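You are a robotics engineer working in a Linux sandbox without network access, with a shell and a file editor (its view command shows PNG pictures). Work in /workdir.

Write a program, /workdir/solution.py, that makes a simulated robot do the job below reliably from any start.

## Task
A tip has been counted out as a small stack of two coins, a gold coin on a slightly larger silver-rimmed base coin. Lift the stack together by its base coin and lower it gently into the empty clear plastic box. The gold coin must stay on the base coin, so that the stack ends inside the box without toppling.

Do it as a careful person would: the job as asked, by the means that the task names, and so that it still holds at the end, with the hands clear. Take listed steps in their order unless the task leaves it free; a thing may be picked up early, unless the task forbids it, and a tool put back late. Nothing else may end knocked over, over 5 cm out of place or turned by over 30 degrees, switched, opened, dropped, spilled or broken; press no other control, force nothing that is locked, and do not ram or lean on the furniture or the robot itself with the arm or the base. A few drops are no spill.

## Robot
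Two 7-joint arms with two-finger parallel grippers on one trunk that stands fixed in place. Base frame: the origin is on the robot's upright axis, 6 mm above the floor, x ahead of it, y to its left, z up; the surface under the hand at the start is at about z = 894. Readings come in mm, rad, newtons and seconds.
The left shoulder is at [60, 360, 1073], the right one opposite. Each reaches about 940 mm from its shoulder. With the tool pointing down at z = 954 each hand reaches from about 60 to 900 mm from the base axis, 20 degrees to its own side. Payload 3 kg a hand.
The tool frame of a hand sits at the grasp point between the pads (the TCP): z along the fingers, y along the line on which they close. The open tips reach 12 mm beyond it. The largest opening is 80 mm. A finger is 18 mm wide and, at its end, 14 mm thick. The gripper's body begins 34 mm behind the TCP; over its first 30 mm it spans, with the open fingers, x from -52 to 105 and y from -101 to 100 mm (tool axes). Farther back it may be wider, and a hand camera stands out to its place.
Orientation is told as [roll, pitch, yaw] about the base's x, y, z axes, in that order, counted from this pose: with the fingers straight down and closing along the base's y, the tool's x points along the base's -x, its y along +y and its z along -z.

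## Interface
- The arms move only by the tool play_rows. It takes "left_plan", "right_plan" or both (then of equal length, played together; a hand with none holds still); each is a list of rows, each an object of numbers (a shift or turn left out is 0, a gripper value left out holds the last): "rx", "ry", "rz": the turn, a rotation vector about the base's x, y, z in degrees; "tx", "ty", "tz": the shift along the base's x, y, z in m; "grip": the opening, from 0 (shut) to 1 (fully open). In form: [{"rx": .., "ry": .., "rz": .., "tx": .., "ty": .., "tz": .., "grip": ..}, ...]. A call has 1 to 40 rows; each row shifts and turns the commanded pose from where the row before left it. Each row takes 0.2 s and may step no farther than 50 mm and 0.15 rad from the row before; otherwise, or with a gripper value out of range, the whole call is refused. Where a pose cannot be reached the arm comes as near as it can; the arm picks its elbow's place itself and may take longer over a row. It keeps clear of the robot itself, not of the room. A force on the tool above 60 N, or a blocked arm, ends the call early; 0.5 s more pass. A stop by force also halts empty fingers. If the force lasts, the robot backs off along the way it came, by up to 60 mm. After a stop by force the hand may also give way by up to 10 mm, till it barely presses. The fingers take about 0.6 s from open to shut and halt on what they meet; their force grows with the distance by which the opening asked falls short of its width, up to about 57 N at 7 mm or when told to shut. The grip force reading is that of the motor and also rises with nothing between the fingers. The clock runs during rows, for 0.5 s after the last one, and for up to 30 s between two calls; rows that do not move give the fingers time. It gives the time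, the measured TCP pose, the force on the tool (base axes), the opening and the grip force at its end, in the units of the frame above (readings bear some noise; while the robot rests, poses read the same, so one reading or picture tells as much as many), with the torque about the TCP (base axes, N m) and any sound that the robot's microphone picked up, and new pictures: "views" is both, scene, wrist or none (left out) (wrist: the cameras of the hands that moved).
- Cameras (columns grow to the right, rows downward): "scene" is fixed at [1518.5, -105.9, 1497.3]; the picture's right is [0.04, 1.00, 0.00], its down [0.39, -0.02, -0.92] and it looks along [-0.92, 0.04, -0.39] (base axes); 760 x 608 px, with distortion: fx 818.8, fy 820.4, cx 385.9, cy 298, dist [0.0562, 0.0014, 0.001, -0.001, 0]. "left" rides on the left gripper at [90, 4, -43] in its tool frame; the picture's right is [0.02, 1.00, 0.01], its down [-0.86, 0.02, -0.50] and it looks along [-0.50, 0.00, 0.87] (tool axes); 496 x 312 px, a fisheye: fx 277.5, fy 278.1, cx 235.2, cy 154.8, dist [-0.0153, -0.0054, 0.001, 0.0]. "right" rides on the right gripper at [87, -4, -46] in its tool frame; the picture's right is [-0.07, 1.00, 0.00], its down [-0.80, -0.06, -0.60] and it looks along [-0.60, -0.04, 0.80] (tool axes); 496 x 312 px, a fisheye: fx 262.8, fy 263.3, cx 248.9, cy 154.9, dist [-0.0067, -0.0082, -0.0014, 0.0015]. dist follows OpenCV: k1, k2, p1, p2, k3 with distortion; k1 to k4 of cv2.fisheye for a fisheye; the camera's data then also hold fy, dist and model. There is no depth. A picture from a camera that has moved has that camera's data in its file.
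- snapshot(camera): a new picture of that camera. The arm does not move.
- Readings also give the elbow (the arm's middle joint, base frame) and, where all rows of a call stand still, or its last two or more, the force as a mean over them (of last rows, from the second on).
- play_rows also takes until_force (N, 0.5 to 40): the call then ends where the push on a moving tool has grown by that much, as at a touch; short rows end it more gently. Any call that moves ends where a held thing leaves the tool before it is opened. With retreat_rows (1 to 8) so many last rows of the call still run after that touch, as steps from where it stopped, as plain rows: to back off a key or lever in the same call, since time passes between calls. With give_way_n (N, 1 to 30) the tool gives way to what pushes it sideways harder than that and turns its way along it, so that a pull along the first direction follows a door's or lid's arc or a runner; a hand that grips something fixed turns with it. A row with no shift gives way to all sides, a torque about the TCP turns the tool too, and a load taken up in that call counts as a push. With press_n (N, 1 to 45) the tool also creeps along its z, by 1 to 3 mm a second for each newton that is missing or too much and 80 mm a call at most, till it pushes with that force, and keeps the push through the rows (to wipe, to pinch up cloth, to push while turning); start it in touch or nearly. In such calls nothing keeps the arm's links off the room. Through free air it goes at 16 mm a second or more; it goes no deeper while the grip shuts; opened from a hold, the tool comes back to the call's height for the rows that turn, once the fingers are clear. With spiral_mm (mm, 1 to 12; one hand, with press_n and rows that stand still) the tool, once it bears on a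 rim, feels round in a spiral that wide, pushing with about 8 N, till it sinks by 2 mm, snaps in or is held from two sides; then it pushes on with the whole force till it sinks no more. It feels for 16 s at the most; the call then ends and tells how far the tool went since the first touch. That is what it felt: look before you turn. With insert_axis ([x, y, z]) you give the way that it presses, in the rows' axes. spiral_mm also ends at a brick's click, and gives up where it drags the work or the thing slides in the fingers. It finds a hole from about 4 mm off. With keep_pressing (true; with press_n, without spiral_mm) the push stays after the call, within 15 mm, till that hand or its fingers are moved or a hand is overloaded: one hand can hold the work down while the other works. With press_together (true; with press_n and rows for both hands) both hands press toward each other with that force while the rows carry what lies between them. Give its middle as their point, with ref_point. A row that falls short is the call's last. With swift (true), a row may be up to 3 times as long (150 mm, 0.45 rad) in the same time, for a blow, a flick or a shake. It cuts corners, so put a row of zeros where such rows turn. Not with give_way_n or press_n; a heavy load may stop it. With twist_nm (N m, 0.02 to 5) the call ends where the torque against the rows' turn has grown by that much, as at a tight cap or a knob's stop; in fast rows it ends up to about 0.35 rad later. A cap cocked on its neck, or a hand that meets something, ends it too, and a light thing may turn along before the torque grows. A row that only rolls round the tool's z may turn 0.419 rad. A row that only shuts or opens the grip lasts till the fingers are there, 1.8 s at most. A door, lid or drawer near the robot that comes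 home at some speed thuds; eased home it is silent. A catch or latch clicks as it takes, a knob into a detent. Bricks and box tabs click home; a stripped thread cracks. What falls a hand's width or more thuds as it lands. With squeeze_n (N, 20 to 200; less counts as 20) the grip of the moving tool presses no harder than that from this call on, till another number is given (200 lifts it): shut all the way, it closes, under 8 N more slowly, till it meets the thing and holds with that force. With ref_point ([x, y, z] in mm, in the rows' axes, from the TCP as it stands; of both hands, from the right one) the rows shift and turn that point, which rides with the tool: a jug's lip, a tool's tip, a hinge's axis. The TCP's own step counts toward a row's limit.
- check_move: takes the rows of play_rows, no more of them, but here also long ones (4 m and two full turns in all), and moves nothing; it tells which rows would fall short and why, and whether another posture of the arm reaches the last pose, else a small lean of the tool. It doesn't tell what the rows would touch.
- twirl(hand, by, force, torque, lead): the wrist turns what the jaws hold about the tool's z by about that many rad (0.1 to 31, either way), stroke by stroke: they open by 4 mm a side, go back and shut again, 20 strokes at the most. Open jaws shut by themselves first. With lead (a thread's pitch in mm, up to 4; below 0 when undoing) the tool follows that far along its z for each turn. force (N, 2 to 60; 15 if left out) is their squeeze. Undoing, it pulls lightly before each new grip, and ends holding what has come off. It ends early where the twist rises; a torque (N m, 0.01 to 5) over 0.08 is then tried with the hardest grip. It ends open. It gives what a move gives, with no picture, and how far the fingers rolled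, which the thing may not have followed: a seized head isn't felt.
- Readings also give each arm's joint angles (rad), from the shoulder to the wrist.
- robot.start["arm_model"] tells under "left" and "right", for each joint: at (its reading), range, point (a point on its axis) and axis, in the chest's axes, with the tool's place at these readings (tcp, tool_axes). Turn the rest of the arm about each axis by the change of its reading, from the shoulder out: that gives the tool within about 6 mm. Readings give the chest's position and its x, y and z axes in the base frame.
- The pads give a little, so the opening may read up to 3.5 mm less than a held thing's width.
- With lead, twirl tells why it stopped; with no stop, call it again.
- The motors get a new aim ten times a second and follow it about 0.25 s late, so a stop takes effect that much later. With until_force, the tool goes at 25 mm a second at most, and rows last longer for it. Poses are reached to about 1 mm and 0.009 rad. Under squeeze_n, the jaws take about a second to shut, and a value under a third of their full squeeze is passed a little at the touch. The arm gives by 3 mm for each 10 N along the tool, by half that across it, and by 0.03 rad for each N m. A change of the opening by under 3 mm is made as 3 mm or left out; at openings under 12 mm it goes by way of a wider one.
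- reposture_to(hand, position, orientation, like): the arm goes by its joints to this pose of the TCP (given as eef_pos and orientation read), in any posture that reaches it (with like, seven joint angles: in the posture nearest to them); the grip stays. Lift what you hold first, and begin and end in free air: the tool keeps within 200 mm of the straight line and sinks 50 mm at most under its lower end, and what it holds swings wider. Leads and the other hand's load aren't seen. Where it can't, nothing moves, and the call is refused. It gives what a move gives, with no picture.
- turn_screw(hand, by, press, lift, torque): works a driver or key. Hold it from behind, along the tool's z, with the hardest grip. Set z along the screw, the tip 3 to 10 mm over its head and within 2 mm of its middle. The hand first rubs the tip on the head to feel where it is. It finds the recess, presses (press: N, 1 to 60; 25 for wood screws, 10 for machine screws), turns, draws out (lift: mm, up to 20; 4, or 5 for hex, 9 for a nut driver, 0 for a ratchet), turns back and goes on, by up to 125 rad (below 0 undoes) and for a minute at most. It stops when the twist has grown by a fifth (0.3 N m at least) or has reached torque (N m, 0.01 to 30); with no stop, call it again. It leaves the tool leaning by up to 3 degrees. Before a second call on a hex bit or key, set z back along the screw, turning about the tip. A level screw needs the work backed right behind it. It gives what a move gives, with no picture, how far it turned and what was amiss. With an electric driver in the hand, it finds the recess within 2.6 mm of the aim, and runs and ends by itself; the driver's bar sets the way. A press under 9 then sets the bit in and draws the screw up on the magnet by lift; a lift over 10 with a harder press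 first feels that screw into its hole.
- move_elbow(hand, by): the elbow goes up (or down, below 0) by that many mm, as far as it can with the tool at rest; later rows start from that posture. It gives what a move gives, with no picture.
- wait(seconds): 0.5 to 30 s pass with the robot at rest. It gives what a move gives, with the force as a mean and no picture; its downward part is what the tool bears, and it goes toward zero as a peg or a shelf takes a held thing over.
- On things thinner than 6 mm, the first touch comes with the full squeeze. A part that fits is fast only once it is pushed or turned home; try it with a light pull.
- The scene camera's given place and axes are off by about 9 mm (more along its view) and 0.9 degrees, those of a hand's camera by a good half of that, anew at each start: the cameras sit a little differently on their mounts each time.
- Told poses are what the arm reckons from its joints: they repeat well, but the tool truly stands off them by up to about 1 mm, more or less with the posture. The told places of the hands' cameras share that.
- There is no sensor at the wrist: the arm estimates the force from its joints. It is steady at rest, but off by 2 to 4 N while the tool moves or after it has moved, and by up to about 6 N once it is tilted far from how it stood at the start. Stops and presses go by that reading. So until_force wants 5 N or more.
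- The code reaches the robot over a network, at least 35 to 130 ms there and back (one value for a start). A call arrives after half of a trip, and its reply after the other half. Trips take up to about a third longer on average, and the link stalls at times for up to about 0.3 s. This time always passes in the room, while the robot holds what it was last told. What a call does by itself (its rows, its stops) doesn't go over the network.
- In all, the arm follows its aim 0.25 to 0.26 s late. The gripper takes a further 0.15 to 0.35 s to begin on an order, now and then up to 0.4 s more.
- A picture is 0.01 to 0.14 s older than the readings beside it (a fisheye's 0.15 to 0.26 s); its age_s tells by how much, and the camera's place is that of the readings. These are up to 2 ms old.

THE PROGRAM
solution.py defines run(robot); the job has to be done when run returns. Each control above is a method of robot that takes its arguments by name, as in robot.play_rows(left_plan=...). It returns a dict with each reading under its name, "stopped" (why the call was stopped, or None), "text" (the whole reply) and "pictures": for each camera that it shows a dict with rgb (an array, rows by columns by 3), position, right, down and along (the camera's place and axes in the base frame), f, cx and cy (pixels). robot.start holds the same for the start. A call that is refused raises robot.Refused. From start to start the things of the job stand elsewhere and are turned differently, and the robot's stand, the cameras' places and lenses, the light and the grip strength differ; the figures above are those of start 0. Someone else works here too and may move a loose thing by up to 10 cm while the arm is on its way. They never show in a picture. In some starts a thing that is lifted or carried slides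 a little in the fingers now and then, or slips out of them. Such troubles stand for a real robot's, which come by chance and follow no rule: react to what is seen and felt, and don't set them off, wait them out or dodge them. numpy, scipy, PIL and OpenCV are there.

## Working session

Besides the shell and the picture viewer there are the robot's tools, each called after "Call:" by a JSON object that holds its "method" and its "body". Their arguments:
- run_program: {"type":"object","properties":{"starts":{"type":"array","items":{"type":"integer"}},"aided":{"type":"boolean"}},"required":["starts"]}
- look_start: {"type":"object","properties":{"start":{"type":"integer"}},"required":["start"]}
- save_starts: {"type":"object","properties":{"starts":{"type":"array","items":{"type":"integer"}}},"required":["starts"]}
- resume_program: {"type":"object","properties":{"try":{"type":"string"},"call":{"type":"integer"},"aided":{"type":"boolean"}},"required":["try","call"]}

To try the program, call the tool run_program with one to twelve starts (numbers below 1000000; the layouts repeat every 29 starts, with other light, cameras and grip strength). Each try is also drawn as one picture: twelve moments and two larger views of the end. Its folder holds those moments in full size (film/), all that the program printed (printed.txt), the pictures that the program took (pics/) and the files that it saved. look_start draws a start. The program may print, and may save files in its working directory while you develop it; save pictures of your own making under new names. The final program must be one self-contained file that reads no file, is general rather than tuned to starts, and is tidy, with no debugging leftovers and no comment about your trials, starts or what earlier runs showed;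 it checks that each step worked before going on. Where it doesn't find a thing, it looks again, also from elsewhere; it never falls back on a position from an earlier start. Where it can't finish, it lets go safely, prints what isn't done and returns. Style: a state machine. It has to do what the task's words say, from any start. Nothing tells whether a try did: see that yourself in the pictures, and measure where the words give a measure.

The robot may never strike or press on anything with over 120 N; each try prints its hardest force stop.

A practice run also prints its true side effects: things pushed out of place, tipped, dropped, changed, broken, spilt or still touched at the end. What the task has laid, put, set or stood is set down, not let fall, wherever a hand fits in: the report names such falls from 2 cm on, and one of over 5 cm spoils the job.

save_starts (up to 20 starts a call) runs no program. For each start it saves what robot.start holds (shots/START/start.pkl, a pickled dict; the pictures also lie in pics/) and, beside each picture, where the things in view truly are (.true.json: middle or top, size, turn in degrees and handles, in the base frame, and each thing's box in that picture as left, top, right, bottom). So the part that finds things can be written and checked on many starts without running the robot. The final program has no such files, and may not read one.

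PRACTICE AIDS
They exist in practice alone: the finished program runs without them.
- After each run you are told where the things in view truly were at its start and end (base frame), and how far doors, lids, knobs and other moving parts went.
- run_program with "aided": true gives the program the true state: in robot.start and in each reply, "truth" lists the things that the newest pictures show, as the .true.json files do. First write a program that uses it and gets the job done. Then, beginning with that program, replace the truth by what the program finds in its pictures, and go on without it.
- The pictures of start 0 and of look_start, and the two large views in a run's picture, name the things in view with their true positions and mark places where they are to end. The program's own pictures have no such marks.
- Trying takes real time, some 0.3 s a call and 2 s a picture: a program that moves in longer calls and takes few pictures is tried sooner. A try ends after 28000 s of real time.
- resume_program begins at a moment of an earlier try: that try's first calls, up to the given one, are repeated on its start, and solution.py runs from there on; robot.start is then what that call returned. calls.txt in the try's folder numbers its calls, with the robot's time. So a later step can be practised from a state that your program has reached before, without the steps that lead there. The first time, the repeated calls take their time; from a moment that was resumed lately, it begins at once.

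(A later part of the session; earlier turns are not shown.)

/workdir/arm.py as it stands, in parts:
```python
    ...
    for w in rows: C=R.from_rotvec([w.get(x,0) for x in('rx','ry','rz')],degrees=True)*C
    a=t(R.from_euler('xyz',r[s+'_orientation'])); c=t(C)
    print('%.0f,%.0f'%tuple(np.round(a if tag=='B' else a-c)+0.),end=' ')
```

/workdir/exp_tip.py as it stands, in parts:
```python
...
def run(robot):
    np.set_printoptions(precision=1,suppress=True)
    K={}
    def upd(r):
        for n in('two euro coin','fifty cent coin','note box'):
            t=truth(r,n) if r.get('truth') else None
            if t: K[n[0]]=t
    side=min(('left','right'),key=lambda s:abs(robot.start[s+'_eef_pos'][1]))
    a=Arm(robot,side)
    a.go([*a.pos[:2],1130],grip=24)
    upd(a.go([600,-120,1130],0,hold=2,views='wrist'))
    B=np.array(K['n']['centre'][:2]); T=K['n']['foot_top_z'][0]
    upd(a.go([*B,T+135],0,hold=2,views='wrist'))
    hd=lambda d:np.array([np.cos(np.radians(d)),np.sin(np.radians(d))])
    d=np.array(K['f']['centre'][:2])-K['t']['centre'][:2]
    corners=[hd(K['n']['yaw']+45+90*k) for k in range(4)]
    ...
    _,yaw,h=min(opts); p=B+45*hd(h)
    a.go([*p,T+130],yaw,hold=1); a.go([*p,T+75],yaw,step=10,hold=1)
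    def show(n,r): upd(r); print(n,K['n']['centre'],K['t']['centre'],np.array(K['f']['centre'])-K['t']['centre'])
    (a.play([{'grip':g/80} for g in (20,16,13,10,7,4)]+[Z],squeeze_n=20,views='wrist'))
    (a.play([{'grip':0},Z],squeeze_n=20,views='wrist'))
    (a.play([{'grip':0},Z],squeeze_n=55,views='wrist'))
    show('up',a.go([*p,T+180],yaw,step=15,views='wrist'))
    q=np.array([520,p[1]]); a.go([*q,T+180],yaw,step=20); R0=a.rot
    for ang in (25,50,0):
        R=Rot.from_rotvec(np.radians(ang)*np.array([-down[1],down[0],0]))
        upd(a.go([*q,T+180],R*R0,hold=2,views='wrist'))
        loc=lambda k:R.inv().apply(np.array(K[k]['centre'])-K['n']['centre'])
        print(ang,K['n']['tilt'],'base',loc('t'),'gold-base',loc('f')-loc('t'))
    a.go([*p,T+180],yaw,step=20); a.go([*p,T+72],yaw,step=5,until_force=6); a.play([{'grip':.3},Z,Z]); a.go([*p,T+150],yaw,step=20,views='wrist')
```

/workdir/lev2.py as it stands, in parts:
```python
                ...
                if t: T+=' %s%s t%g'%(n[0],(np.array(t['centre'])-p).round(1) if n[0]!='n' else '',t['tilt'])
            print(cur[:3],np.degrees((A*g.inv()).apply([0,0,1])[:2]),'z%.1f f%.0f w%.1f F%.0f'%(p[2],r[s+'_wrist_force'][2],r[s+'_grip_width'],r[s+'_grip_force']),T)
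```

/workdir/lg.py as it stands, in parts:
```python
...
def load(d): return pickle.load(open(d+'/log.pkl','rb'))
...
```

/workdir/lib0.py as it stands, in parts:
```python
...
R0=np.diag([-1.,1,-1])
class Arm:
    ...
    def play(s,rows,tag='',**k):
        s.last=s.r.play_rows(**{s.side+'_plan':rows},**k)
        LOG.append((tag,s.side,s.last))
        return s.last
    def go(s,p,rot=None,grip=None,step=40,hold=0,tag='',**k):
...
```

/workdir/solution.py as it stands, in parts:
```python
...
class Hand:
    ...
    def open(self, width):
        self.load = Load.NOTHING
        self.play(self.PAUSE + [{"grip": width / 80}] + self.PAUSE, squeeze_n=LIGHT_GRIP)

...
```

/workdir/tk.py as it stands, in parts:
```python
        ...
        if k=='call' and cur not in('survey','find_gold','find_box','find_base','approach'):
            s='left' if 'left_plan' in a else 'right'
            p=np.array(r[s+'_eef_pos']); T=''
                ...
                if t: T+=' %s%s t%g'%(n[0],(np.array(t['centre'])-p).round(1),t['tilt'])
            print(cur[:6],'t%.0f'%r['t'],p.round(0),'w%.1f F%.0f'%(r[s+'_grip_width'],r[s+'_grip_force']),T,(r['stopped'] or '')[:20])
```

Call:
{"method": "run_program", "body": {"starts": [3001,3002,3003,3004,3005,3006,3007,3008], "aided": true}}

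```text
start 3001: the program ran to its end; ended at 132 s after 49 calls; force stops 0; side effects: none; picture: runs/046_start3001/film.png
truly, at the start (base frame, mm): two euro coin middle [692.0, 72.0, 913.0], turned -93.0 degrees; note box middle [653.0, -226.0, 950.0], turned 142.0 degrees; fifty cent coin middle [692.0, 72.0, 916.0], turned -93.0 degrees; receipt pad middle [692.0, 72.0, 909.0], turned -93.0 degrees; plus key middle [808.0, -267.0, 926.0], slid to -0.0 (shut 0.0, open 2.0); equals key middle [810.0, -239.0, 926.0], slid to -0.0 (shut 0.0, open 2.0); comma key middle [811.0, -211.0, 926.0], slid to -0.0 (shut 0.0, open 2.0); zero key middle [812.0, -183.0, 926.0], slid to -0.0 (shut 0.0, open 2.0); minus key middle [834.0, -268.0, 926.0], slid to -0.0 (shut 0.0, open 2.0); player card middle [789.0, -80.0, 954.0], turned -93.0 degrees
truly, at the end (base frame, mm): two euro coin middle [610.0, -231.0, 910.0], turned -35.0 degrees; note box middle [653.0, -225.0, 950.0], turned 143.0 degrees; fifty cent coin middle [629.0, -247.0, 911.0], turned 81.0 degrees; equals key middle [810.0, -239.0, 926.0], slid to -0.0 (shut 0.0, open 2.0); comma key middle [811.0, -211.0, 926.0], slid to -0.0 (shut 0.0, open 2.0); plus key middle [808.0, -267.0, 926.0], slid to -0.0 (shut 0.0, open 2.0); zero key middle [812.0, -183.0, 926.0], slid to -0.0 (shut 0.0, open 2.0); player card middle [789.0, -80.0, 954.0], turned -93.0 degrees; three key middle [836.0, -240.0, 926.0], slid to -0.0 (shut 0.0, open 2.0); two key middle [837.0, -212.0, 926.0], slid to -0.0 (shut 0.0, open 2.0); minus key middle [834.0, -268.0, 926.0], slid to -0.0 (shut 0.0, open 2.0); one key middle [838.0, -184.0, 926.0], slid to -0.0 (shut 0.0, open 2.0); player card middle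 [825.0, -82.0, 954.0], turned -93.0 degrees; six key middle [862.0, -241.0, 926.0], slid to -0.0 (shut 0.0, open 2.0); five key middle [863.0, -213.0, 926.0], slid to -0.0 (shut 0.0, open 2.0); times key middle [860.0, -269.0, 926.0], slid to -0.0 (shut 0.0, open 2.0)
truly, parts that move: plus key slides from 0 (shut) to 2 (open) mm: -0 at the start, -0 to -0 on the way, -0 at the end; equals key slides from 0 (shut) to 2 (open) mm: -0 at the start, -0 to -0 on the way, -0 at the end; comma key slides from 0 (shut) to 2 (open) mm: -0 at the start, -0 to -0 on the way, -0 at the end; zero key slides from 0 (shut) to 2 (open) mm: -0 at the start, -0 to -0 on the way, -0 at the end; minus key slides from 0 (shut) to 2 (open) mm: -0 at the start, -0 to -0 on the way, -0 at the end; ok key slides from 0 (shut) to 2 (open) mm: -0 at the start, -0 to -0 on the way, -0 at the end; pay out key slides from 0 (shut) to 2 (open) mm: -0 at the start, -0 to -0 on the way, -0 at the end; plus ten key slides from 0 (shut) to 2 (open) mm: -0 at the start, -0 to -0 on the way, -0 at the end
offset [-15.5   7.5]
Not done: the coins are not seen stacked in the box; the gold coin lies in it, but not on the base coin.
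SgbAGUCHLRgb[tip_box]gbF[give_up]

start 3002: the program ran to its end; ended at 81 s after 33 calls; force stops 0; side effects: none; picture: runs/046_start3002/film.png
truly, at the start (base frame, mm): two euro coin middle [622.0, 108.0, 916.0], turned -85.0 degrees; note box middle [595.0, -53.0, 953.0], turned 39.0 degrees; fifty cent coin middle [622.0, 108.0, 918.0], turned -85.0 degrees; receipt pad middle [622.0, 108.0, 912.0], turned -85.0 degrees; pay out key middle [781.0, 146.0, 942.0], slid to -0.0 (shut 0.0, open 2.0); plus five key middle [819.0, 149.0, 942.0], slid to -0.0 (shut 0.0, open 2.0); ok key middle [785.0, 95.0, 942.0], slid to -0.0 (shut 0.0, open 2.0); plus ten key middle [823.0, 98.0, 942.0], slid to -0.0 (shut 0.0, open 2.0); desk pad middle [657.0, 547.0, 910.0], turned -85.0 degrees; card terminal middle [851.0, 126.0, 937.0], turned -85.0 degrees; mug middle [507.0, 624.0, 954.0], turned 134.0 degrees; player card middle [802.0, -4.0, 957.0], turned -94.0 degrees
truly, at the end (base frame, mm): two euro coin middle [541.0, -112.0, 913.0], turned -85.0 degrees; note box middle [539.0, -114.0, 953.0], turned 38.0 degrees; fifty cent coin middle [539.0, -122.0, 915.0], turned -84.0 degrees; zero key middle [751.0, -130.0, 928.0], slid to -0.0 (shut 0.0, open 2.0); comma key middle [758.0, -157.0, 928.0], slid to -0.0 (shut 0.0, open 2.0); equals key middle [765.0, -184.0, 928.0], slid to -0.0 (shut 0.0, open 2.0); one key middle [777.0, -124.0, 928.0], slid to -0.0 (shut 0.0, open 2.0); two key middle [783.0, -151.0, 928.0], slid to -0.0 (shut 0.0, open 2.0); plus key middle [772.0, -211.0, 928.0], slid to -0.0 (shut 0.0, open 2.0); receipt pad middle [623.0, 114.0, 912.0], turned -86.0 degrees; three key middle [790.0, -178.0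, 928.0], slid to -0.0 (shut 0.0, open 2.0); four key middle [802.0, -117.0, 928.0], slid to -0.0 (shut 0.0, open 2.0); player card middle [802.0, -4.0, 957.0], turned -94.0 degrees; five key middle [809.0, -145.0, 928.0], slid to -0.0 (shut 0.0, open 2.0); minus key middle [797.0, -205.0, 928.0], slid to -0.0 (shut 0.0, open 2.0); six key middle [815.0, -172.0, 928.0], slid to -0.0 (shut 0.0, open 2.0)
truly, parts that move: pay out key slides from 0 (shut) to 2 (open) mm: -0 at the start, -0 to -0 on the way, -0 at the end; plus five key slides from 0 (shut) to 2 (open) mm: -0 at the start, -0 to -0 on the way, -0 at the end; ok key slides from 0 (shut) to 2 (open) mm: -0 at the start, -0 to -0 on the way, -0 at the end; plus ten key slides from 0 (shut) to 2 (open) mm: -0 at the start, -0 to -0 on the way, -0 at the end; zero key slides from 0 (shut) to 2 (open) mm: -0 at the start, -0 to -0 on the way, -0 at the end; one key slides from 0 (shut) to 2 (open) mm: -0 at the start, -0 to -0 on the way, -0 at the end; four key slides from 0 (shut) to 2 (open) mm: -0 at the start, -0 to -0 on the way, -0 at the end; comma key slides from 0 (shut) to 2 (open) mm: -0 at the start, -0 to -0 on the way, -0 at the end
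Done: the coins lie stacked in the box.
SgbAGUCHLRgbF

start 3003: the program ran to its end; ended at 84 s after 32 calls; force stops 0; side effects: none; picture: runs/046_start3003/film.png
truly, at the start (base frame, mm): two euro coin middle [693.0, 49.0, 910.0], turned -89.0 degrees; note box middle [627.0, -187.0, 947.0], turned 107.0 degrees; plus key middle [828.0, -260.0, 923.0], slid to -0.0 (shut 0.0, open 2.0); equals key middle [830.0, -233.0, 923.0], slid to -0.0 (shut 0.0, open 2.0); fifty cent coin middle [693.0, 49.0, 913.0], turned -89.0 degrees; minus key middle [854.0, -262.0, 923.0], slid to -0.0 (shut 0.0, open 2.0); comma key middle [831.0, -205.0, 923.0], slid to -0.0 (shut 0.0, open 2.0); receipt pad middle [693.0, 49.0, 906.0], turned -89.0 degrees; three key middle [856.0, -234.0, 923.0], slid to -0.0 (shut 0.0, open 2.0); ten euro banknote middle [867.0, -346.0, 908.0], its own corners [[805.0, -382.0, 907.0], [932.0, -376.0, 907.0], [929.0, -309.0, 907.0], [802.0, -315.0, 907.0]], 100% lying open; zero key middle [833.0, -177.0, 923.0], slid to -0.0 (shut 0.0, open 2.0); times key middle [880.0, -263.0, 923.0], slid to -0.0 (shut 0.0, open 2.0); two key middle [857.0, -206.0, 923.0], slid to -0.0 (shut 0.0, open 2.0); six key middle [882.0, -235.0, 923.0], slid to -0.0 (shut 0.0, open 2.0); one key middle [858.0, -178.0, 923.0], slid to -0.0 (shut 0.0, open 2.0); player card middle [813.0, -89.0, 951.0], turned -90.0 degrees
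truly, at the end (base frame, mm): two euro coin middle [626.0, -183.0, 907.0], turned -89.0 degrees; note box middle [627.0, -187.0, 947.0], turned 107.0 degrees; fifty cent coin middle [632.0, -194.0, 910.0], turned -88.0 degrees; player card middle [813.0, -89.0, 951.0], turned -90.0 degrees; comma key middle [831.0, -205.0, 923.0], slid to -0.0 (shut 0.0, open 2.0); zero key middle [833.0, -177.0, 923.0], slid to -0.0 (shut 0.0, open 2.0); equals key middle [830.0, -233.0, 923.0], slid to -0.0 (shut 0.0, open 2.0); plus key middle [828.0, -260.0, 923.0], slid to -0.0 (shut 0.0, open 2.0); player card middle [849.0, -90.0, 951.0], turned -90.0 degrees; two key middle [857.0, -206.0, 923.0], slid to -0.0 (shut 0.0, open 2.0); one key middle [858.0, -178.0, 923.0], slid to -0.0 (shut 0.0, open 2.0); three key middle [856.0, -234.0, 923.0], slid to -0.0 (shut 0.0, open 2.0); minus key middle [854.0, -262.0, 923.0], slid to -0.0 (shut 0.0, open 2.0); player card middle [885.0, -90.0, 951.0], turned -90.0 degrees; five key middle [883.0, -207.0, 923.0], slid to -0.0 (shut 0.0, open 2.0); four key middle [884.0, -179.0, 923.0], slid to -0.0 (shut 0.0, open 2.0)
truly, parts that move: plus key slides from 0 (shut) to 2 (open) mm: -0 at the start, -0 to -0 on the way, -0 at the end; equals key slides from 0 (shut) to 2 (open) mm: -0 at the start, -0 to -0 on the way, -0 at the end; minus key slides from 0 (shut) to 2 (open) mm: -0 at the start, -0 to -0 on the way, -0 at the end; comma key slides from 0 (shut) to 2 (open) mm: -0 at the start, -0 to -0 on the way, -0 at the end; three key slides from 0 (shut) to 2 (open) mm: -0 at the start, -0 to -0 on the way, -0 at the end; zero key slides from 0 (shut) to 2 (open) mm: -0 at the start, -0 to -0 on the way, -0 at the end;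 times key slides from 0 (shut) to 2 (open) mm: -0 at the start, -0 to -0 on the way, -0 at the end; two key slides from 0 (shut) to 2 (open) mm: -0 at the start, -0 to -0 on the way, -0 at the end
Done: the coins lie stacked in the box.
SgbAGUCHLRgbF

start 3004: the program ran to its end; ended at 152 s after 59 calls; force stops 0; side effects: none; picture: runs/046_start3004/film.png
truly, at the start (base frame, mm): two euro coin middle [658.0, 150.0, 904.0], turned -85.0 degrees; note box middle [565.0, -155.0, 940.0], turned -83.0 degrees; fifty cent coin middle [658.0, 150.0, 906.0], turned -85.0 degrees; receipt pad middle [658.0, 150.0, 899.0], turned -85.0 degrees; player card middle [767.0, 18.0, 944.0], turned -90.0 degrees; pay out key middle [817.0, 190.0, 930.0], slid to -0.0 (shut 0.0, open 2.0); ok key middle [822.0, 138.0, 930.0], slid to -0.0 (shut 0.0, open 2.0); player card middle [803.0, 18.0, 944.0], turned -90.0 degrees
truly, at the end (base frame, mm): two euro coin middle [531.0, -128.0, 901.0], turned -83.0 degrees; note box middle [565.0, -155.0, 940.0], turned -83.0 degrees; fifty cent coin middle [554.0, -139.0, 901.0], turned -83.0 degrees; equals key middle [795.0, -142.0, 916.0], slid to -0.0 (shut 0.0, open 2.0); comma key middle [793.0, -114.0, 916.0], slid to -0.0 (shut 0.0, open 2.0); plus key middle [796.0, -170.0, 916.0], slid to -0.0 (shut 0.0, open 2.0); zero key middle [791.0, -86.0, 916.0], slid to -0.0 (shut 0.0, open 2.0); player card middle [767.0, 18.0, 944.0], turned -90.0 degrees; three key middle [820.0, -140.0, 916.0], slid to -0.0 (shut 0.0, open 2.0); two key middle [819.0, -112.0, 916.0], slid to -0.0 (shut 0.0, open 2.0); minus key middle [822.0, -168.0, 916.0], slid to -0.0 (shut 0.0, open 2.0); one key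 middle [817.0, -84.0, 916.0], slid to -0.0 (shut 0.0, open 2.0); player card middle [803.0, 18.0, 944.0], turned -90.0 degrees; six key middle [846.0, -138.0, 916.0], slid to -0.0 (shut 0.0, open 2.0); five key middle [845.0, -110.0, 916.0], slid to -0.0 (shut 0.0, open 2.0); times key middle [848.0, -166.0, 916.0], slid to -0.0 (shut 0.0, open 2.0)
truly, parts that move: pay out key slides from 0 (shut) to 2 (open) mm: -0 at the start, -0 to -0 on the way, -0 at the end; ok key slides from 0 (shut) to 2 (open) mm: -0 at the start, -0 to -0 on the way, -0 at the end; plus ten key slides from 0 (shut) to 2 (open) mm: -0 at the start, -0 to -0 on the way, -0 at the end; plus five key slides from 0 (shut) to 2 (open) mm: -0 at the start, -0 to -0 on the way, -0 at the end; zero key slides from 0 (shut) to 2 (open) mm: -0 at the start, -0 to -0 on the way, -0 at the end; equals key slides from 0 (shut) to 2 (open) mm: -0 at the start, -0 to -0 on the way, -0 at the end; comma key slides from 0 (shut) to 2 (open) mm: -0 at the start, -0 to -0 on the way, -0 at the end; plus key slides from 0 (shut) to 2 (open) mm: -0 at the start, -0 to -0 on the way, -0 at the end
offset [-13.5   8. ]
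Not done: the coins are not seen stacked in the box; the gold coin lies in it, but not on the base coin.
SgbAGUCHLRgb[tip_box]gbF[give_up]

start 3005: the program ran to its end; ended at 76 s after 31 calls; force stops 0; side effects: none; picture: runs/046_start3005/film.png
truly, at the start (base frame, mm): two euro coin middle [630.0, 98.0, 908.0], turned -90.0 degrees; note box middle [653.0, -55.0, 945.0], turned -162.0 degrees; fifty cent coin middle [630.0, 98.0, 911.0], turned -90.0 degrees; receipt pad middle [630.0, 98.0, 904.0], turned -90.0 degrees; plus key middle [715.0, -226.0, 921.0], slid to -0.0 (shut 0.0, open 2.0); minus key middle [741.0, -225.0, 921.0], slid to -0.0 (shut 0.0, open 2.0); equals key middle [714.0, -198.0, 921.0], slid to -0.0 (shut 0.0, open 2.0); three key middle [740.0, -197.0, 921.0], slid to -0.0 (shut 0.0, open 2.0); times key middle [767.0, -225.0, 921.0], slid to -0.0 (shut 0.0, open 2.0); comma key middle [714.0, -170.0, 921.0], slid to -0.0 (shut 0.0, open 2.0); six key middle [766.0, -197.0, 921.0], slid to -0.0 (shut 0.0, open 2.0); two key middle [740.0, -169.0, 921.0], slid to -0.0 (shut 0.0, open 2.0); clear key middle [793.0, -224.0, 921.0], slid to -0.0 (shut 0.0, open 2.0); ten euro banknote middle [794.0, -301.0, 906.0], its own corners [[732.0, -336.0, 906.0], [858.0, -334.0, 906.0], [857.0, -267.0, 906.0], [730.0, -269.0, 906.0]], 100% lying open; zero key middle [713.0, -142.0, 921.0], slid to -0.0 (shut 0.0, open 2.0); five key middle [766.0, -169.0, 921.0], slid to -0.0 (shut 0.0, open 2.0)
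truly, at the end (base frame, mm): two euro coin middle [651.0, -55.0, 905.0], turned -90.0 degrees; note box middle [653.0, -55.0, 945.0], turned -162.0 degrees; player card middle [775.0, -44.0, 949.0], turned -90.0 degrees; fifty cent coin middle [647.0, -54.0, 908.0], turned -91.0 degrees; zero key middle [713.0, -142.0, 921.0], slid to -0.0 (shut 0.0, open 2.0); player card middle [811.0, -45.0, 949.0], turned -90.0 degrees; one key middle [739.0, -141.0, 921.0], slid to -0.0 (shut 0.0, open 2.0); comma key middle [714.0, -170.0, 921.0], slid to -0.0 (shut 0.0, open 2.0); four key middle [765.0, -141.0, 921.0], slid to -0.0 (shut 0.0, open 2.0); two key middle [740.0, -169.0, 921.0], slid to -0.0 (shut 0.0, open 2.0); equals key middle [714.0, -198.0, 921.0], slid to -0.0 (shut 0.0, open 2.0); five key middle [766.0, -169.0, 921.0], slid to -0.0 (shut 0.0, open 2.0); seven key middle [791.0, -140.0, 921.0], slid to -0.0 (shut 0.0, open 2.0); player card middle [847.0, -45.0, 949.0], turned -90.0 degrees; three key middle [740.0, -197.0, 921.0], slid to -0.0 (shut 0.0, open 2.0); receipt pad middle [627.0, 93.0, 904.0], turned -91.0 degrees
truly, parts that move: plus key slides from 0 (shut) to 2 (open) mm: -0 at the start, -0 to -0 on the way, -0 at the end; minus key slides from 0 (shut) to 2 (open) mm: -0 at the start, -0 to -0 on the way, -0 at the end; equals key slides from 0 (shut) to 2 (open) mm: -0 at the start, -0 to -0 on the way, -0 at the end; three key slides from 0 (shut) to 2 (open) mm: -0 at the start, -0 to -0 on the way, -0 at the end; times key slides from 0 (shut) to 2 (open) mm: -0 at the start, -0 to -0 on the way, -0 at the end; comma key slides from 0 (shut) to 2 (open) mm: -0 at the start, -0 to -0 on the way, -0 at the end; six key slides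 from 0 (shut) to 2 (open) mm: -0 at the start, -0 to -0 on the way, -0 at the end; two key slides from 0 (shut) to 2 (open) mm: -0 at the start, -0 to -0 on the way, -0 at the end
Done: the coins lie stacked in the box.
SgbAGUCHLRgbF

start 3006: the program ran to its end; ended at 88 s after 32 calls; force stops 0; side effects: none; picture: runs/046_start3006/film.png
truly, at the start (base frame, mm): two euro coin middle [631.0, 88.0, 899.0], turned -85.0 degrees; note box middle [673.0, -156.0, 936.0], turned -155.0 degrees; fifty cent coin middle [631.0, 88.0, 901.0], turned -85.0 degrees; receipt pad middle [631.0, 88.0, 895.0], turned -85.0 degrees; plus key middle [790.0, -233.0, 911.0], slid to -0.0 (shut 0.0, open 2.0); pay out key middle [790.0, 126.0, 925.0], slid to -0.0 (shut 0.0, open 2.0); equals key middle [788.0, -205.0, 911.0], slid to -0.0 (shut 0.0, open 2.0); player card middle [746.0, -26.0, 939.0], turned -88.0 degrees; ok key middle [794.0, 75.0, 925.0], slid to -0.0 (shut 0.0, open 2.0); comma key middle [785.0, -177.0, 911.0], slid to -0.0 (shut 0.0, open 2.0); minus key middle [816.0, -231.0, 911.0], slid to -0.0 (shut 0.0, open 2.0); zero key middle [783.0, -149.0, 911.0], slid to -0.0 (shut 0.0, open 2.0); three key middle [813.0, -203.0, 911.0], slid to -0.0 (shut 0.0, open 2.0); player card middle [782.0, -25.0, 939.0], turned -88.0 degrees; plus five key middle [828.0, 129.0, 925.0], slid to -0.0 (shut 0.0, open 2.0); two key middle [811.0, -175.0, 911.0], slid to -0.0 (shut 0.0, open 2.0)
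truly, at the end (base frame, mm): two euro coin middle [672.0, -157.0, 896.0], turned -85.0 degrees; note box middle [674.0, -155.0, 936.0], turned -155.0 degrees; fifty cent coin middle [672.0, -157.0, 898.0], turned -85.0 degrees; player card middle [746.0, -26.0, 939.0], turned -88.0 degrees; zero key middle [783.0, -149.0, 911.0], slid to -0.0 (shut 0.0, open 2.0); comma key middle [785.0, -177.0, 911.0], slid to -0.0 (shut 0.0, open 2.0); equals key middle [788.0, -205.0, 911.0], slid to -0.0 (shut 0.0, open 2.0); player card middle [782.0, -25.0, 939.0], turned -88.0 degrees; one key middle [809.0, -147.0, 911.0], slid to -0.0 (shut 0.0, open 2.0); two key middle [811.0, -175.0, 911.0], slid to -0.0 (shut 0.0, open 2.0); plus key middle [790.0, -233.0, 911.0], slid to -0.0 (shut 0.0, open 2.0); three key middle [813.0, -203.0, 911.0], slid to -0.0 (shut 0.0, open 2.0); minus key middle [816.0, -231.0, 911.0], slid to -0.0 (shut 0.0, open 2.0); four key middle [835.0, -145.0, 911.0], slid to -0.0 (shut 0.0, open 2.0); five key middle [837.0, -173.0, 911.0], slid to -0.0 (shut 0.0, open 2.0); player card middle [818.0, -24.0, 939.0], turned -88.0 degrees
truly, parts that move: plus key slides from 0 (shut) to 2 (open) mm: -0 at the start, -0 to -0 on the way, -0 at the end; pay out key slides from 0 (shut) to 2 (open) mm: -0 at the start, -0 to -0 on the way, -0 at the end; equals key slides from 0 (shut) to 2 (open) mm: -0 at the start, -0 to -0 on the way, -0 at the end; ok key slides from 0 (shut) to 2 (open) mm: -0 at the start, -0 to -0 on the way, -0 at the end; comma key slides from 0 (shut) to 2 (open) mm: -0 at the start, -0 to -0 on the way, -0 at the end; minus key slides from 0 (shut) to 2 (open) mm: -0 at the start, -0 to -0 on the way, -0 at the end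; zero key slides from 0 (shut) to 2 (open) mm: -0 at the start, -0 to -0 on the way, -0 at the end; three key slides from 0 (shut) to 2 (open) mm: -0 at the start, -0 to -0 on the way, -0 at the end
Done: the coins lie stacked in the box.
SgbAGUCHLRgbF

start 3007: the program ran to its end; ended at 141 s after 57 calls; force stops 0; side effects: none; picture: runs/046_start3007/film.png
truly, at the start (base frame, mm): two euro coin middle [645.0, 29.0, 902.0], turned -95.0 degrees; note box middle [514.0, -107.0, 939.0], turned -128.0 degrees; fifty cent coin middle [645.0, 29.0, 904.0], turned -95.0 degrees; receipt pad middle [645.0, 29.0, 898.0], turned -95.0 degrees; pay out key middle [808.0, 40.0, 928.0], slid to -0.0 (shut 0.0, open 2.0); ok key middle [804.0, -11.0, 928.0], slid to -0.0 (shut 0.0, open 2.0); player card middle [759.0, -120.0, 942.0], turned -103.0 degrees; plus five key middle [846.0, 37.0, 928.0], slid to -0.0 (shut 0.0, open 2.0); plus ten key middle [841.0, -15.0, 928.0], slid to -0.0 (shut 0.0, open 2.0); equals key middle [749.0, -286.0, 914.0], slid to -0.0 (shut 0.0, open 2.0); plus key middle [747.0, -313.0, 914.0], slid to -0.0 (shut 0.0, open 2.0); comma key middle [752.0, -258.0, 914.0], slid to -0.0 (shut 0.0, open 2.0)
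truly, at the end (base frame, mm): two euro coin middle [582.0, -185.0, 899.0], turned -93.0 degrees; note box middle [539.0, -191.0, 939.0], turned -127.0 degrees; fifty cent coin middle [583.0, -185.0, 901.0], turned -65.0 degrees; player card middle [759.0, -120.0, 942.0], turned -103.0 degrees; zero key middle [754.0, -230.0, 914.0], slid to -0.0 (shut 0.0, open 2.0); comma key middle [752.0, -258.0, 914.0], slid to -0.0 (shut 0.0, open 2.0); equals key middle [749.0, -286.0, 914.0], slid to -0.0 (shut 0.0, open 2.0); player card middle [794.0, -128.0, 942.0], turned -103.0 degrees; plus key middle [747.0, -313.0, 914.0], slid to -0.0 (shut 0.0, open 2.0); one key middle [780.0, -232.0, 914.0], slid to -0.0 (shut 0.0, open 2.0); two key middle [778.0, -260.0, 914.0], slid to -0.0 (shut 0.0, open 2.0); three key middle [775.0, -288.0, 914.0], slid to -0.0 (shut 0.0, open 2.0); receipt pad middle [645.0, 31.0, 898.0], turned -95.0 degrees; minus key middle [772.0, -316.0, 914.0], slid to -0.0 (shut 0.0, open 2.0); four key middle [806.0, -235.0, 914.0], slid to -0.0 (shut 0.0, open 2.0); five key middle [804.0, -262.0, 914.0], slid to -0.0 (shut 0.0, open 2.0)
truly, parts that move: pay out key slides from 0 (shut) to 2 (open) mm: -0 at the start, -0 to -0 on the way, -0 at the end; ok key slides from 0 (shut) to 2 (open) mm: -0 at the start, -0 to -0 on the way, -0 at the end; plus five key slides from 0 (shut) to 2 (open) mm: -0 at the start, -0 to -0 on the way, -0 at the end; plus ten key slides from 0 (shut) to 2 (open) mm: -0 at the start, -0 to -0 on the way, -0 at the end; equals key slides from 0 (shut) to 2 (open) mm: -0 at the start, -0 to -0 on the way, -0 at the end; plus key slides from 0 (shut) to 2 (open) mm: -0 at the start, -0 to -0 on the way, -0 at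 the end; comma key slides from 0 (shut) to 2 (open) mm: -0 at the start, -0 to -0 on the way, -0 at the end; zero key slides from 0 (shut) to 2 (open) mm: -0 at the start, -0 to -0 on the way, -0 at the end
offset [15. -2.]
Done: the coins lie stacked in the box.
SgbAGUCHCHLRgb[tip_box]gebF

start 3008: the program ran to its end; ended at 84 s after 32 calls; force stops 0; side effects: none; picture: runs/046_start3008/film.png
truly, at the start (base frame, mm): two euro coin middle [693.0, 90.0, 906.0], turned -90.0 degrees; note box middle [658.0, -91.0, 943.0], turned 123.0 degrees; plus key middle [827.0, -241.0, 919.0], slid to -0.0 (shut 0.0, open 2.0); equals key middle [827.0, -213.0, 919.0], slid to -0.0 (shut 0.0, open 2.0); comma key middle [827.0, -185.0, 919.0], slid to -0.0 (shut 0.0, open 2.0); fifty cent coin middle [693.0, 90.0, 909.0], turned -90.0 degrees; minus key middle [853.0, -241.0, 919.0], slid to -0.0 (shut 0.0, open 2.0); zero key middle [827.0, -157.0, 919.0], slid to -0.0 (shut 0.0, open 2.0); receipt pad middle [693.0, 90.0, 902.0], turned -90.0 degrees; three key middle [853.0, -213.0, 919.0], slid to -0.0 (shut 0.0, open 2.0); two key middle [853.0, -185.0, 919.0], slid to -0.0 (shut 0.0, open 2.0); ten euro banknote middle [860.0, -308.0, 904.0], its own corners [[797.0, -344.0, 903.0], [924.0, -340.0, 903.0], [922.0, -273.0, 903.0], [795.0, -277.0, 903.0]], 100% lying open
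truly, at the end (base frame, mm): two euro coin middle [659.0, -90.0, 903.0], turned -90.0 degrees; note box middle [658.0, -91.0, 943.0], turned 123.0 degrees; fifty cent coin middle [657.0, -92.0, 906.0], turned -91.0 degrees; player card middle [823.0, -35.0, 947.0], turned -97.0 degrees; receipt pad middle [693.0, 89.0, 902.0], turned -90.0 degrees; player card middle [859.0, -39.0, 947.0], turned -97.0 degrees; zero key middle [827.0, -157.0, 919.0], slid to -0.0 (shut 0.0, open 2.0); comma key middle [827.0, -185.0, 919.0], slid to -0.0 (shut 0.0, open 2.0); one key middle [853.0, -157.0, 919.0], slid to -0.0 (shut 0.0, open 2.0); equals key middle [827.0, -213.0, 919.0], slid to -0.0 (shut 0.0, open 2.0); player card middle [895.0, -44.0, 947.0], turned -97.0 degrees; two key middle [853.0, -185.0, 919.0], slid to -0.0 (shut 0.0, open 2.0); ok key middle [855.0, 65.0, 933.0], slid to -0.0 (shut 0.0, open 2.0); plus key middle [827.0, -241.0, 919.0], slid to -0.0 (shut 0.0, open 2.0); four key middle [879.0, -157.0, 919.0], slid to -0.0 (shut 0.0, open 2.0); three key middle [853.0, -213.0, 919.0], slid to -0.0 (shut 0.0, open 2.0)
truly, parts that move: plus key slides from 0 (shut) to 2 (open) mm: -0 at the start, -0 to -0 on the way, -0 at the end; equals key slides from 0 (shut) to 2 (open) mm: -0 at the start, -0 to -0 on the way, -0 at the end; comma key slides from 0 (shut) to 2 (open) mm: -0 at the start, -0 to -0 on the way, -0 at the end; minus key slides from 0 (shut) to 2 (open) mm: -0 at the start, -0 to -0 on the way, -0 at the end; zero key slides from 0 (shut) to 2 (open) mm: -0 at the start, -0 to -0 on the way, -0 at the end; three key slides from 0 (shut) to 2 (open) mm: -0 at the start, -0 to -0 on the way, -0 at the end; two key slides from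 0 (shut) to 2 (open) mm: -0 at the start, -0 to -0 on the way, -0 at the end; pay out key slides from 0 (shut) to 2 (open) mm: -0 at the start, -0 to -0 on the way, -0 at the end
Done: the coins lie stacked in the box.
SgbAGUCHLRgbF
```

```bash
cd /workdir && python - <<'E'
import pickle,numpy as np
for s in (3001,3004,3007):
    n=0;cur=''
    for k,a,r in pickle.load(open(f'runs/046_start{s}/log.pkl','rb')):
        if k=='state': cur=a
        if k=='call':
            n+=1; h='left' if 'left_plan' in a else 'right'
            if cur=='tip_box' and s!=3007: print(s,n,h,'%.1f'%r['t'],r[h+'_eef_pos'],np.degrees(r[h+'_orientation']).round(0),r[h+'_grip_width'],r[h+'_grip_force'],r[h+'_wrist_force'],(r['stopped'] or '')[:30])
s=open('exp_tip.py').read()
s=s.replace("for ang in (25,50,0):","for ang in (0,50,0):").replace("        upd(a.go([*q,T+180],R*R0,hold=2,views='wrist'))","""        if ang==50: upd(a.play([{'rx':-25*down[1],'ry':25*down[0]}]*2+[Z,Z],swift=True,views='wrist'))
        else: upd(a.go([*q,T+180],R*R0,hold=2,views='wrist'))""").replace("print(ang,","print(a.last['t'],ang,")
open('exp_tip2.py','w').write(s)
E
(cat lib0.py; echo SIGN=-1; cat exp_tip2.py) > solution.py
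```

```text
3001 33 right 88.2 [625.1, -261.9, 1043.8] [  0.   0. -37.] 30.4 0.1 [0.7, 0.6, 1.2] 
3001 34 right 90.2 [625.2, -261.8, 1043.8] [  0.   0. -37.] 24.2 0.0 [0.7, 0.6, 1.2] 
3001 35 right 93.6 [625.4, -261.9, 983.2] [  0.   0. -37.] 24.2 0.1 [0.8, 0.1, 1.5] 
3001 36 right 96.5 [625.4, -262.0, 983.7] [  0.   0. -37.] 2.3 21.8 [0.9, 0.4, 1.4] 
3001 37 right 97.7 [625.0, -261.9, 983.9] [  0.  -0. -37.] 2.0 67.3 [1.0, 0.6, 1.7] 
3001 38 right 100.1 [624.7, -262.4, 1063.7] [  0.  -0. -37.] 2.0 67.1 [-0.6, -0.1, 0.7] 
3001 39 right 102.7 [624.4, -262.0, 1063.2] [ 35. -30. -47.] 2.0 67.1 [0.2, 1.3, 2.3] 
3001 40 right 105.4 [624.7, -262.2, 1063.7] [  0.  -0. -37.] 2.0 67.1 [-0.5, -1.0, 0.4] 
3001 41 right 110.0 [625.6, -261.4, 986.3] [  0.  -0. -37.] 2.0 67.0 [1.6, -0.9, 5.2] 
3001 42 right 111.8 [625.7, -261.6, 983.5] [ -0.  -0. -37.] 24.2 0.0 [0.4, -1.3, 2.0] 
3004 33 left 82.5 [559.7, -111.2, 1033.0] [0. 0. 7.] 30.2 0.2 [0.8, -1.0, 0.2] 
3004 34 left 84.3 [559.6, -111.3, 1033.0] [0. 0. 7.] 24.2 0.1 [0.8, -0.9, 0.2] 
3004 35 left 87.6 [559.6, -110.8, 974.4] [-0. -0.  7.] 24.2 0.0 [0.0, -1.2, 0.3] 
3004 36 left 90.4 [559.5, -110.8, 974.4] [-0. -0.  7.] 2.3 21.6 [0.0, -1.2, 0.3] 
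3004 37 left 91.5 [559.5, -110.8, 974.4] [-0. -0.  7.] 2.1 66.0 [0.1, -1.2, 0.4] 
3004 38 left 93.9 [559.0, -110.7, 1054.1] [ 0. -0.  7.] 2.1 66.4 [0.1, -1.3, -2.5] 
3004 39 left 96.5 [559.1, -111.2, 1053.6] [-35. -30.  16.] 2.1 65.7 [1.0, -0.2, -0.7] 
3004 40 left 99.0 [558.9, -111.1, 1053.8] [ 0. -0.  7.] 2.1 65.4 [0.5, -0.2, -1.7] 
3004 41 left 103.7 [560.2, -110.7, 974.7] [-0.  0.  7.] 2.1 65.8 [0.4, -0.9, 0.9] 
3004 42 left 105.4 [560.2, -110.7, 974.7] [-0.  0.  7.] 24.2 0.1 [0.5, -0.9, 1.3] 
```

Call:
{"method": "resume_program", "body": {"try": "046_start3001", "call": 29, "aided": true}}

```text
start 3001: the program ran to its end; ended at 113 s after 17 calls; force stops 0; side effects: none; picture: runs/047_start3001/film.png
truly, at the start (base frame, mm): two euro coin middle [692.0, 72.0, 913.0], turned -93.0 degrees; note box middle [653.0, -226.0, 950.0], turned 142.0 degrees; fifty cent coin middle [692.0, 72.0, 916.0], turned -93.0 degrees; receipt pad middle [692.0, 72.0, 909.0], turned -93.0 degrees; plus key middle [808.0, -267.0, 926.0], slid to -0.0 (shut 0.0, open 2.0); equals key middle [810.0, -239.0, 926.0], slid to -0.0 (shut 0.0, open 2.0); comma key middle [811.0, -211.0, 926.0], slid to -0.0 (shut 0.0, open 2.0); zero key middle [812.0, -183.0, 926.0], slid to -0.0 (shut 0.0, open 2.0); minus key middle [834.0, -268.0, 926.0], slid to -0.0 (shut 0.0, open 2.0); player card middle [789.0, -80.0, 954.0], turned -93.0 degrees
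truly, at the end (base frame, mm): two euro coin middle [611.0, -231.0, 910.0], turned 176.0 degrees; note box middle [654.0, -226.0, 950.0], turned 142.0 degrees; fifty cent coin middle [636.0, -229.0, 911.0], turned 157.0 degrees; plus key middle [808.0, -267.0, 926.0], slid to -0.0 (shut 0.0, open 2.0); equals key middle [810.0, -239.0, 926.0], slid to -0.0 (shut 0.0, open 2.0); comma key middle [811.0, -211.0, 926.0], slid to -0.0 (shut 0.0, open 2.0); zero key middle [812.0, -183.0, 926.0], slid to -0.0 (shut 0.0, open 2.0); minus key middle [834.0, -268.0, 926.0], slid to -0.0 (shut 0.0, open 2.0); three key middle [836.0, -240.0, 926.0], slid to -0.0 (shut 0.0, open 2.0); two key middle [837.0, -212.0, 926.0], slid to -0.0 (shut 0.0, open 2.0); one key middle [838.0, -184.0, 926.0], slid to -0.0 (shut 0.0, open 2.0); player card middle [789.0, -80.0, 954.0], turned -93.0 degrees; ten euro banknote middle [837.0, -335.0, 911.0], its own corners [[773.0, -367.0, 911.0], [899.0, -370.0, 911.0], [901.0, -303.0, 911.0], [774.0, -300.0, 911.0]], 100% lying open; times key middle [860.0, -269.0, 926.0], slid to -0.0 (shut 0.0, open 2.0); six key middle [862.0, -241.0, 926.0], slid to -0.0 (shut 0.0, open 2.0); five key middle [863.0, -213.0, 926.0], slid to -0.0 (shut 0.0, open 2.0)
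truly, parts that move: plus key slides from 0 (shut) to 2 (open) mm: -0 at the start, -0 to -0 on the way, -0 at the end; equals key slides from 0 (shut) to 2 (open) mm: -0 at the start, -0 to -0 on the way, -0 at the end; comma key slides from 0 (shut) to 2 (open) mm: -0 at the start, -0 to -0 on the way, -0 at the end; zero key slides from 0 (shut) to 2 (open) mm: -0 at the start, -0 to -0 on the way, -0 at the end; minus key slides from 0 (shut) to 2 (open) mm: -0 at the start, -0 to -0 on the way, -0 at the end; ok key slides from 0 (shut) to 2 (open) mm: -0 at the start, -0 to -0 on the way, -0 at the end; pay out key slides from 0 (shut) to 2 (open) mm: -0 at the start, -0 to -0 on the way, -0 at the end; plus ten key slides from 0 (shut) to 2 (open) mm: -0 at the start, -0 to -0 on the way, -0 at the end
offset [15. -7.] down [-1.  -0.1]
up [654.0, -226.0, 1053.0] [640.0, -195.0, 1013.0] [ 54. -23.   0.]
98.5 0 0 base [-14.  30. -39.] gold-base [ 54. -22.   0.]
100.2 50 50 base [-43.6  -4.6 -39.5] gold-base [24.8  2.1 -0. ]
102.6 0 0 base [-43.  -5. -40.] gold-base [25.  2.  0.]
```

Call:
{"method": "resume_program", "body": {"try": "046_start3004", "call": 29, "aided": true}}

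```text
start 3004: the program ran to its end; ended at 105 s after 17 calls; force stops 0; side effects: none; picture: runs/048_start3004/film.png
truly, at the start (base frame, mm): two euro coin middle [658.0, 150.0, 904.0], turned -85.0 degrees; note box middle [565.0, -155.0, 940.0], turned -83.0 degrees; fifty cent coin middle [658.0, 150.0, 906.0], turned -85.0 degrees; receipt pad middle [658.0, 150.0, 899.0], turned -85.0 degrees; player card middle [767.0, 18.0, 944.0], turned -90.0 degrees; pay out key middle [817.0, 190.0, 930.0], slid to -0.0 (shut 0.0, open 2.0); ok key middle [822.0, 138.0, 930.0], slid to -0.0 (shut 0.0, open 2.0); player card middle [803.0, 18.0, 944.0], turned -90.0 degrees
truly, at the end (base frame, mm): two euro coin middle [531.0, -128.0, 901.0], turned -93.0 degrees; note box middle [566.0, -154.0, 940.0], turned -83.0 degrees; fifty cent coin middle [556.0, -124.0, 901.0], turned -62.0 degrees; player card middle [767.0, 18.0, 944.0], turned -90.0 degrees; zero key middle [791.0, -86.0, 916.0], slid to -0.0 (shut 0.0, open 2.0); comma key middle [793.0, -114.0, 916.0], slid to -0.0 (shut 0.0, open 2.0); equals key middle [795.0, -142.0, 916.0], slid to -0.0 (shut 0.0, open 2.0); plus key middle [796.0, -170.0, 916.0], slid to -0.0 (shut 0.0, open 2.0); one key middle [817.0, -84.0, 916.0], slid to -0.0 (shut 0.0, open 2.0); two key middle [819.0, -112.0, 916.0], slid to -0.0 (shut 0.0, open 2.0); player card middle [803.0, 18.0, 944.0], turned -90.0 degrees; three key middle [820.0, -140.0, 916.0], slid to -0.0 (shut 0.0, open 2.0); minus key middle [822.0, -168.0, 916.0], slid to -0.0 (shut 0.0, open 2.0); four key middle [843.0, -82.0, 916.0], slid to -0.0 (shut 0.0, open 2.0); five key middle [845.0, -110.0, 916.0], slid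 to -0.0 (shut 0.0, open 2.0); six key middle [846.0, -138.0, 916.0], slid to -0.0 (shut 0.0, open 2.0)
truly, parts that move: pay out key slides from 0 (shut) to 2 (open) mm: -0 at the start, -0 to -0 on the way, -0 at the end; ok key slides from 0 (shut) to 2 (open) mm: -0 at the start, -0 to -0 on the way, -0 at the end; plus ten key slides from 0 (shut) to 2 (open) mm: -0 at the start, -0 to -0 on the way, -0 at the end; plus five key slides from 0 (shut) to 2 (open) mm: -0 at the start, -0 to -0 on the way, -0 at the end; zero key slides from 0 (shut) to 2 (open) mm: -0 at the start, -0 to -0 on the way, -0 at the end; equals key slides from 0 (shut) to 2 (open) mm: -0 at the start, -0 to -0 on the way, -0 at the end; comma key slides from 0 (shut) to 2 (open) mm: -0 at the start, -0 to -0 on the way, -0 at the end; plus key slides from 0 (shut) to 2 (open) mm: -0 at the start, -0 to -0 on the way, -0 at the end
offset [13. -7.] down [-0.8  0.6]
up [565.0, -154.0, 1046.0] [565.0, -154.0, 1006.0] [16. -9.  1.]
91.1 0 0 base [  0.   0. -40.] gold-base [17. -9.  2.]
93.6 50 50 base [-35.   27.1 -39. ] gold-base [24.6  3.4 -0.4]
96.1 0 0 base [-34.  27. -40.] gold-base [24.  4.  1.]
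```

```bash
cd /workdir && sed 's/for ang in (25,50,0):/for ang in (0,8,10,12,14,16,18,20,22,25,30,45,0):/' exp_tip.py > exp_tip3.py && (cat lib0.py; echo SIGN=-1; cat exp_tip3.py) > solution.py
```

```text
(no output)
```

Call:
{"method": "resume_program", "body": {"try": "046_start3004", "call": 29, "aided": true}}

```text
start 3004: the program ran to its end; ended at 116 s after 27 calls; force stops 0; side effects: none; picture: runs/049_start3004/film.png
truly, at the start (base frame, mm): two euro coin middle [658.0, 150.0, 904.0], turned -85.0 degrees; note box middle [565.0, -155.0, 940.0], turned -83.0 degrees; fifty cent coin middle [658.0, 150.0, 906.0], turned -85.0 degrees; receipt pad middle [658.0, 150.0, 899.0], turned -85.0 degrees; player card middle [767.0, 18.0, 944.0], turned -90.0 degrees; pay out key middle [817.0, 190.0, 930.0], slid to -0.0 (shut 0.0, open 2.0); ok key middle [822.0, 138.0, 930.0], slid to -0.0 (shut 0.0, open 2.0); player card middle [803.0, 18.0, 944.0], turned -90.0 degrees
truly, at the end (base frame, mm): two euro coin middle [532.0, -127.0, 901.0], turned -90.0 degrees; note box middle [566.0, -154.0, 940.0], turned -83.0 degrees; fifty cent coin middle [531.0, -127.0, 903.0], turned -94.0 degrees; player card middle [767.0, 18.0, 944.0], turned -90.0 degrees; zero key middle [791.0, -86.0, 916.0], slid to -0.0 (shut 0.0, open 2.0); comma key middle [793.0, -114.0, 916.0], slid to -0.0 (shut 0.0, open 2.0); equals key middle [795.0, -142.0, 916.0], slid to -0.0 (shut 0.0, open 2.0); plus key middle [796.0, -170.0, 916.0], slid to -0.0 (shut 0.0, open 2.0); one key middle [817.0, -84.0, 916.0], slid to -0.0 (shut 0.0, open 2.0); two key middle [819.0, -112.0, 916.0], slid to -0.0 (shut 0.0, open 2.0); three key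 middle [820.0, -140.0, 916.0], slid to -0.0 (shut 0.0, open 2.0); player card middle [803.0, 18.0, 944.0], turned -90.0 degrees; minus key middle [822.0, -168.0, 916.0], slid to -0.0 (shut 0.0, open 2.0); four key middle [843.0, -82.0, 916.0], slid to -0.0 (shut 0.0, open 2.0); five key middle [845.0, -110.0, 916.0], slid to -0.0 (shut 0.0, open 2.0); six key middle [846.0, -138.0, 916.0], slid to -0.0 (shut 0.0, open 2.0)
truly, parts that move: pay out key slides from 0 (shut) to 2 (open) mm: -0 at the start, -0 to -0 on the way, -0 at the end; ok key slides from 0 (shut) to 2 (open) mm: -0 at the start, -0 to -0 on the way, -0 at the end; equals key slides from 0 (shut) to 2 (open) mm: -0 at the start, -0 to -0 on the way, -0 at the end; plus key slides from 0 (shut) to 2 (open) mm: -0 at the start, -0 to -0 on the way, -0 at the end; comma key slides from 0 (shut) to 2 (open) mm: -0 at the start, -0 to -0 on the way, -0 at the end; zero key slides from 0 (shut) to 2 (open) mm: -0 at the start, -0 to -0 on the way, -0 at the end; three key slides from 0 (shut) to 2 (open) mm: -0 at the start, -0 to -0 on the way, -0 at the end; minus key slides from 0 (shut) to 2 (open) mm: -0 at the start, -0 to -0 on the way, -0 at the end
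offset [13. -7.] down [-0.8  0.6]
up [565.0, -154.0, 1046.0] [565.0, -154.0, 1007.0] [16. -9.  1.]
0 0 base [  0.  -1. -40.] gold-base [19. -9.  1.]
8 8 base [ -0.4   0.5 -40.3] gold-base [ 19.4 -10.3   2. ]
10 10 base [ -0.6   0.3 -40.5] gold-base [18.4 -9.4  1.5]
12 12 base [ -0.5   1.1 -39.6] gold-base [19.5 -9.4  0.6]
14 14 base [-24.5  17.6 -40.9] gold-base [-9.9  8.9  2.3]
16 16 base [-24.6  18.5 -40.1] gold-base [-9.8  8.8  2.7]
18 18 base [-25.   18.6 -40.3] gold-base [-10.    9.    2.2]
20 20 base [-25.2  18.5 -39.7] gold-base [-10.2   9.1   1.8]
22 22 base [-25.3  18.4 -39.1] gold-base [-10.1   9.1   2.2]
25 25 base [-24.5  18.1 -39.9] gold-base [-10.3   9.3   2. ]
30 30 base [-25.9  18.7 -39.3] gold-base [-9.7  8.5  1.7]
45 45 base [-34.2  27.2 -39.7] gold-base [-0.9  0.2  2.3]
0 0 base [-34.  27. -40.] gold-base [-1.  1.  2.]
```

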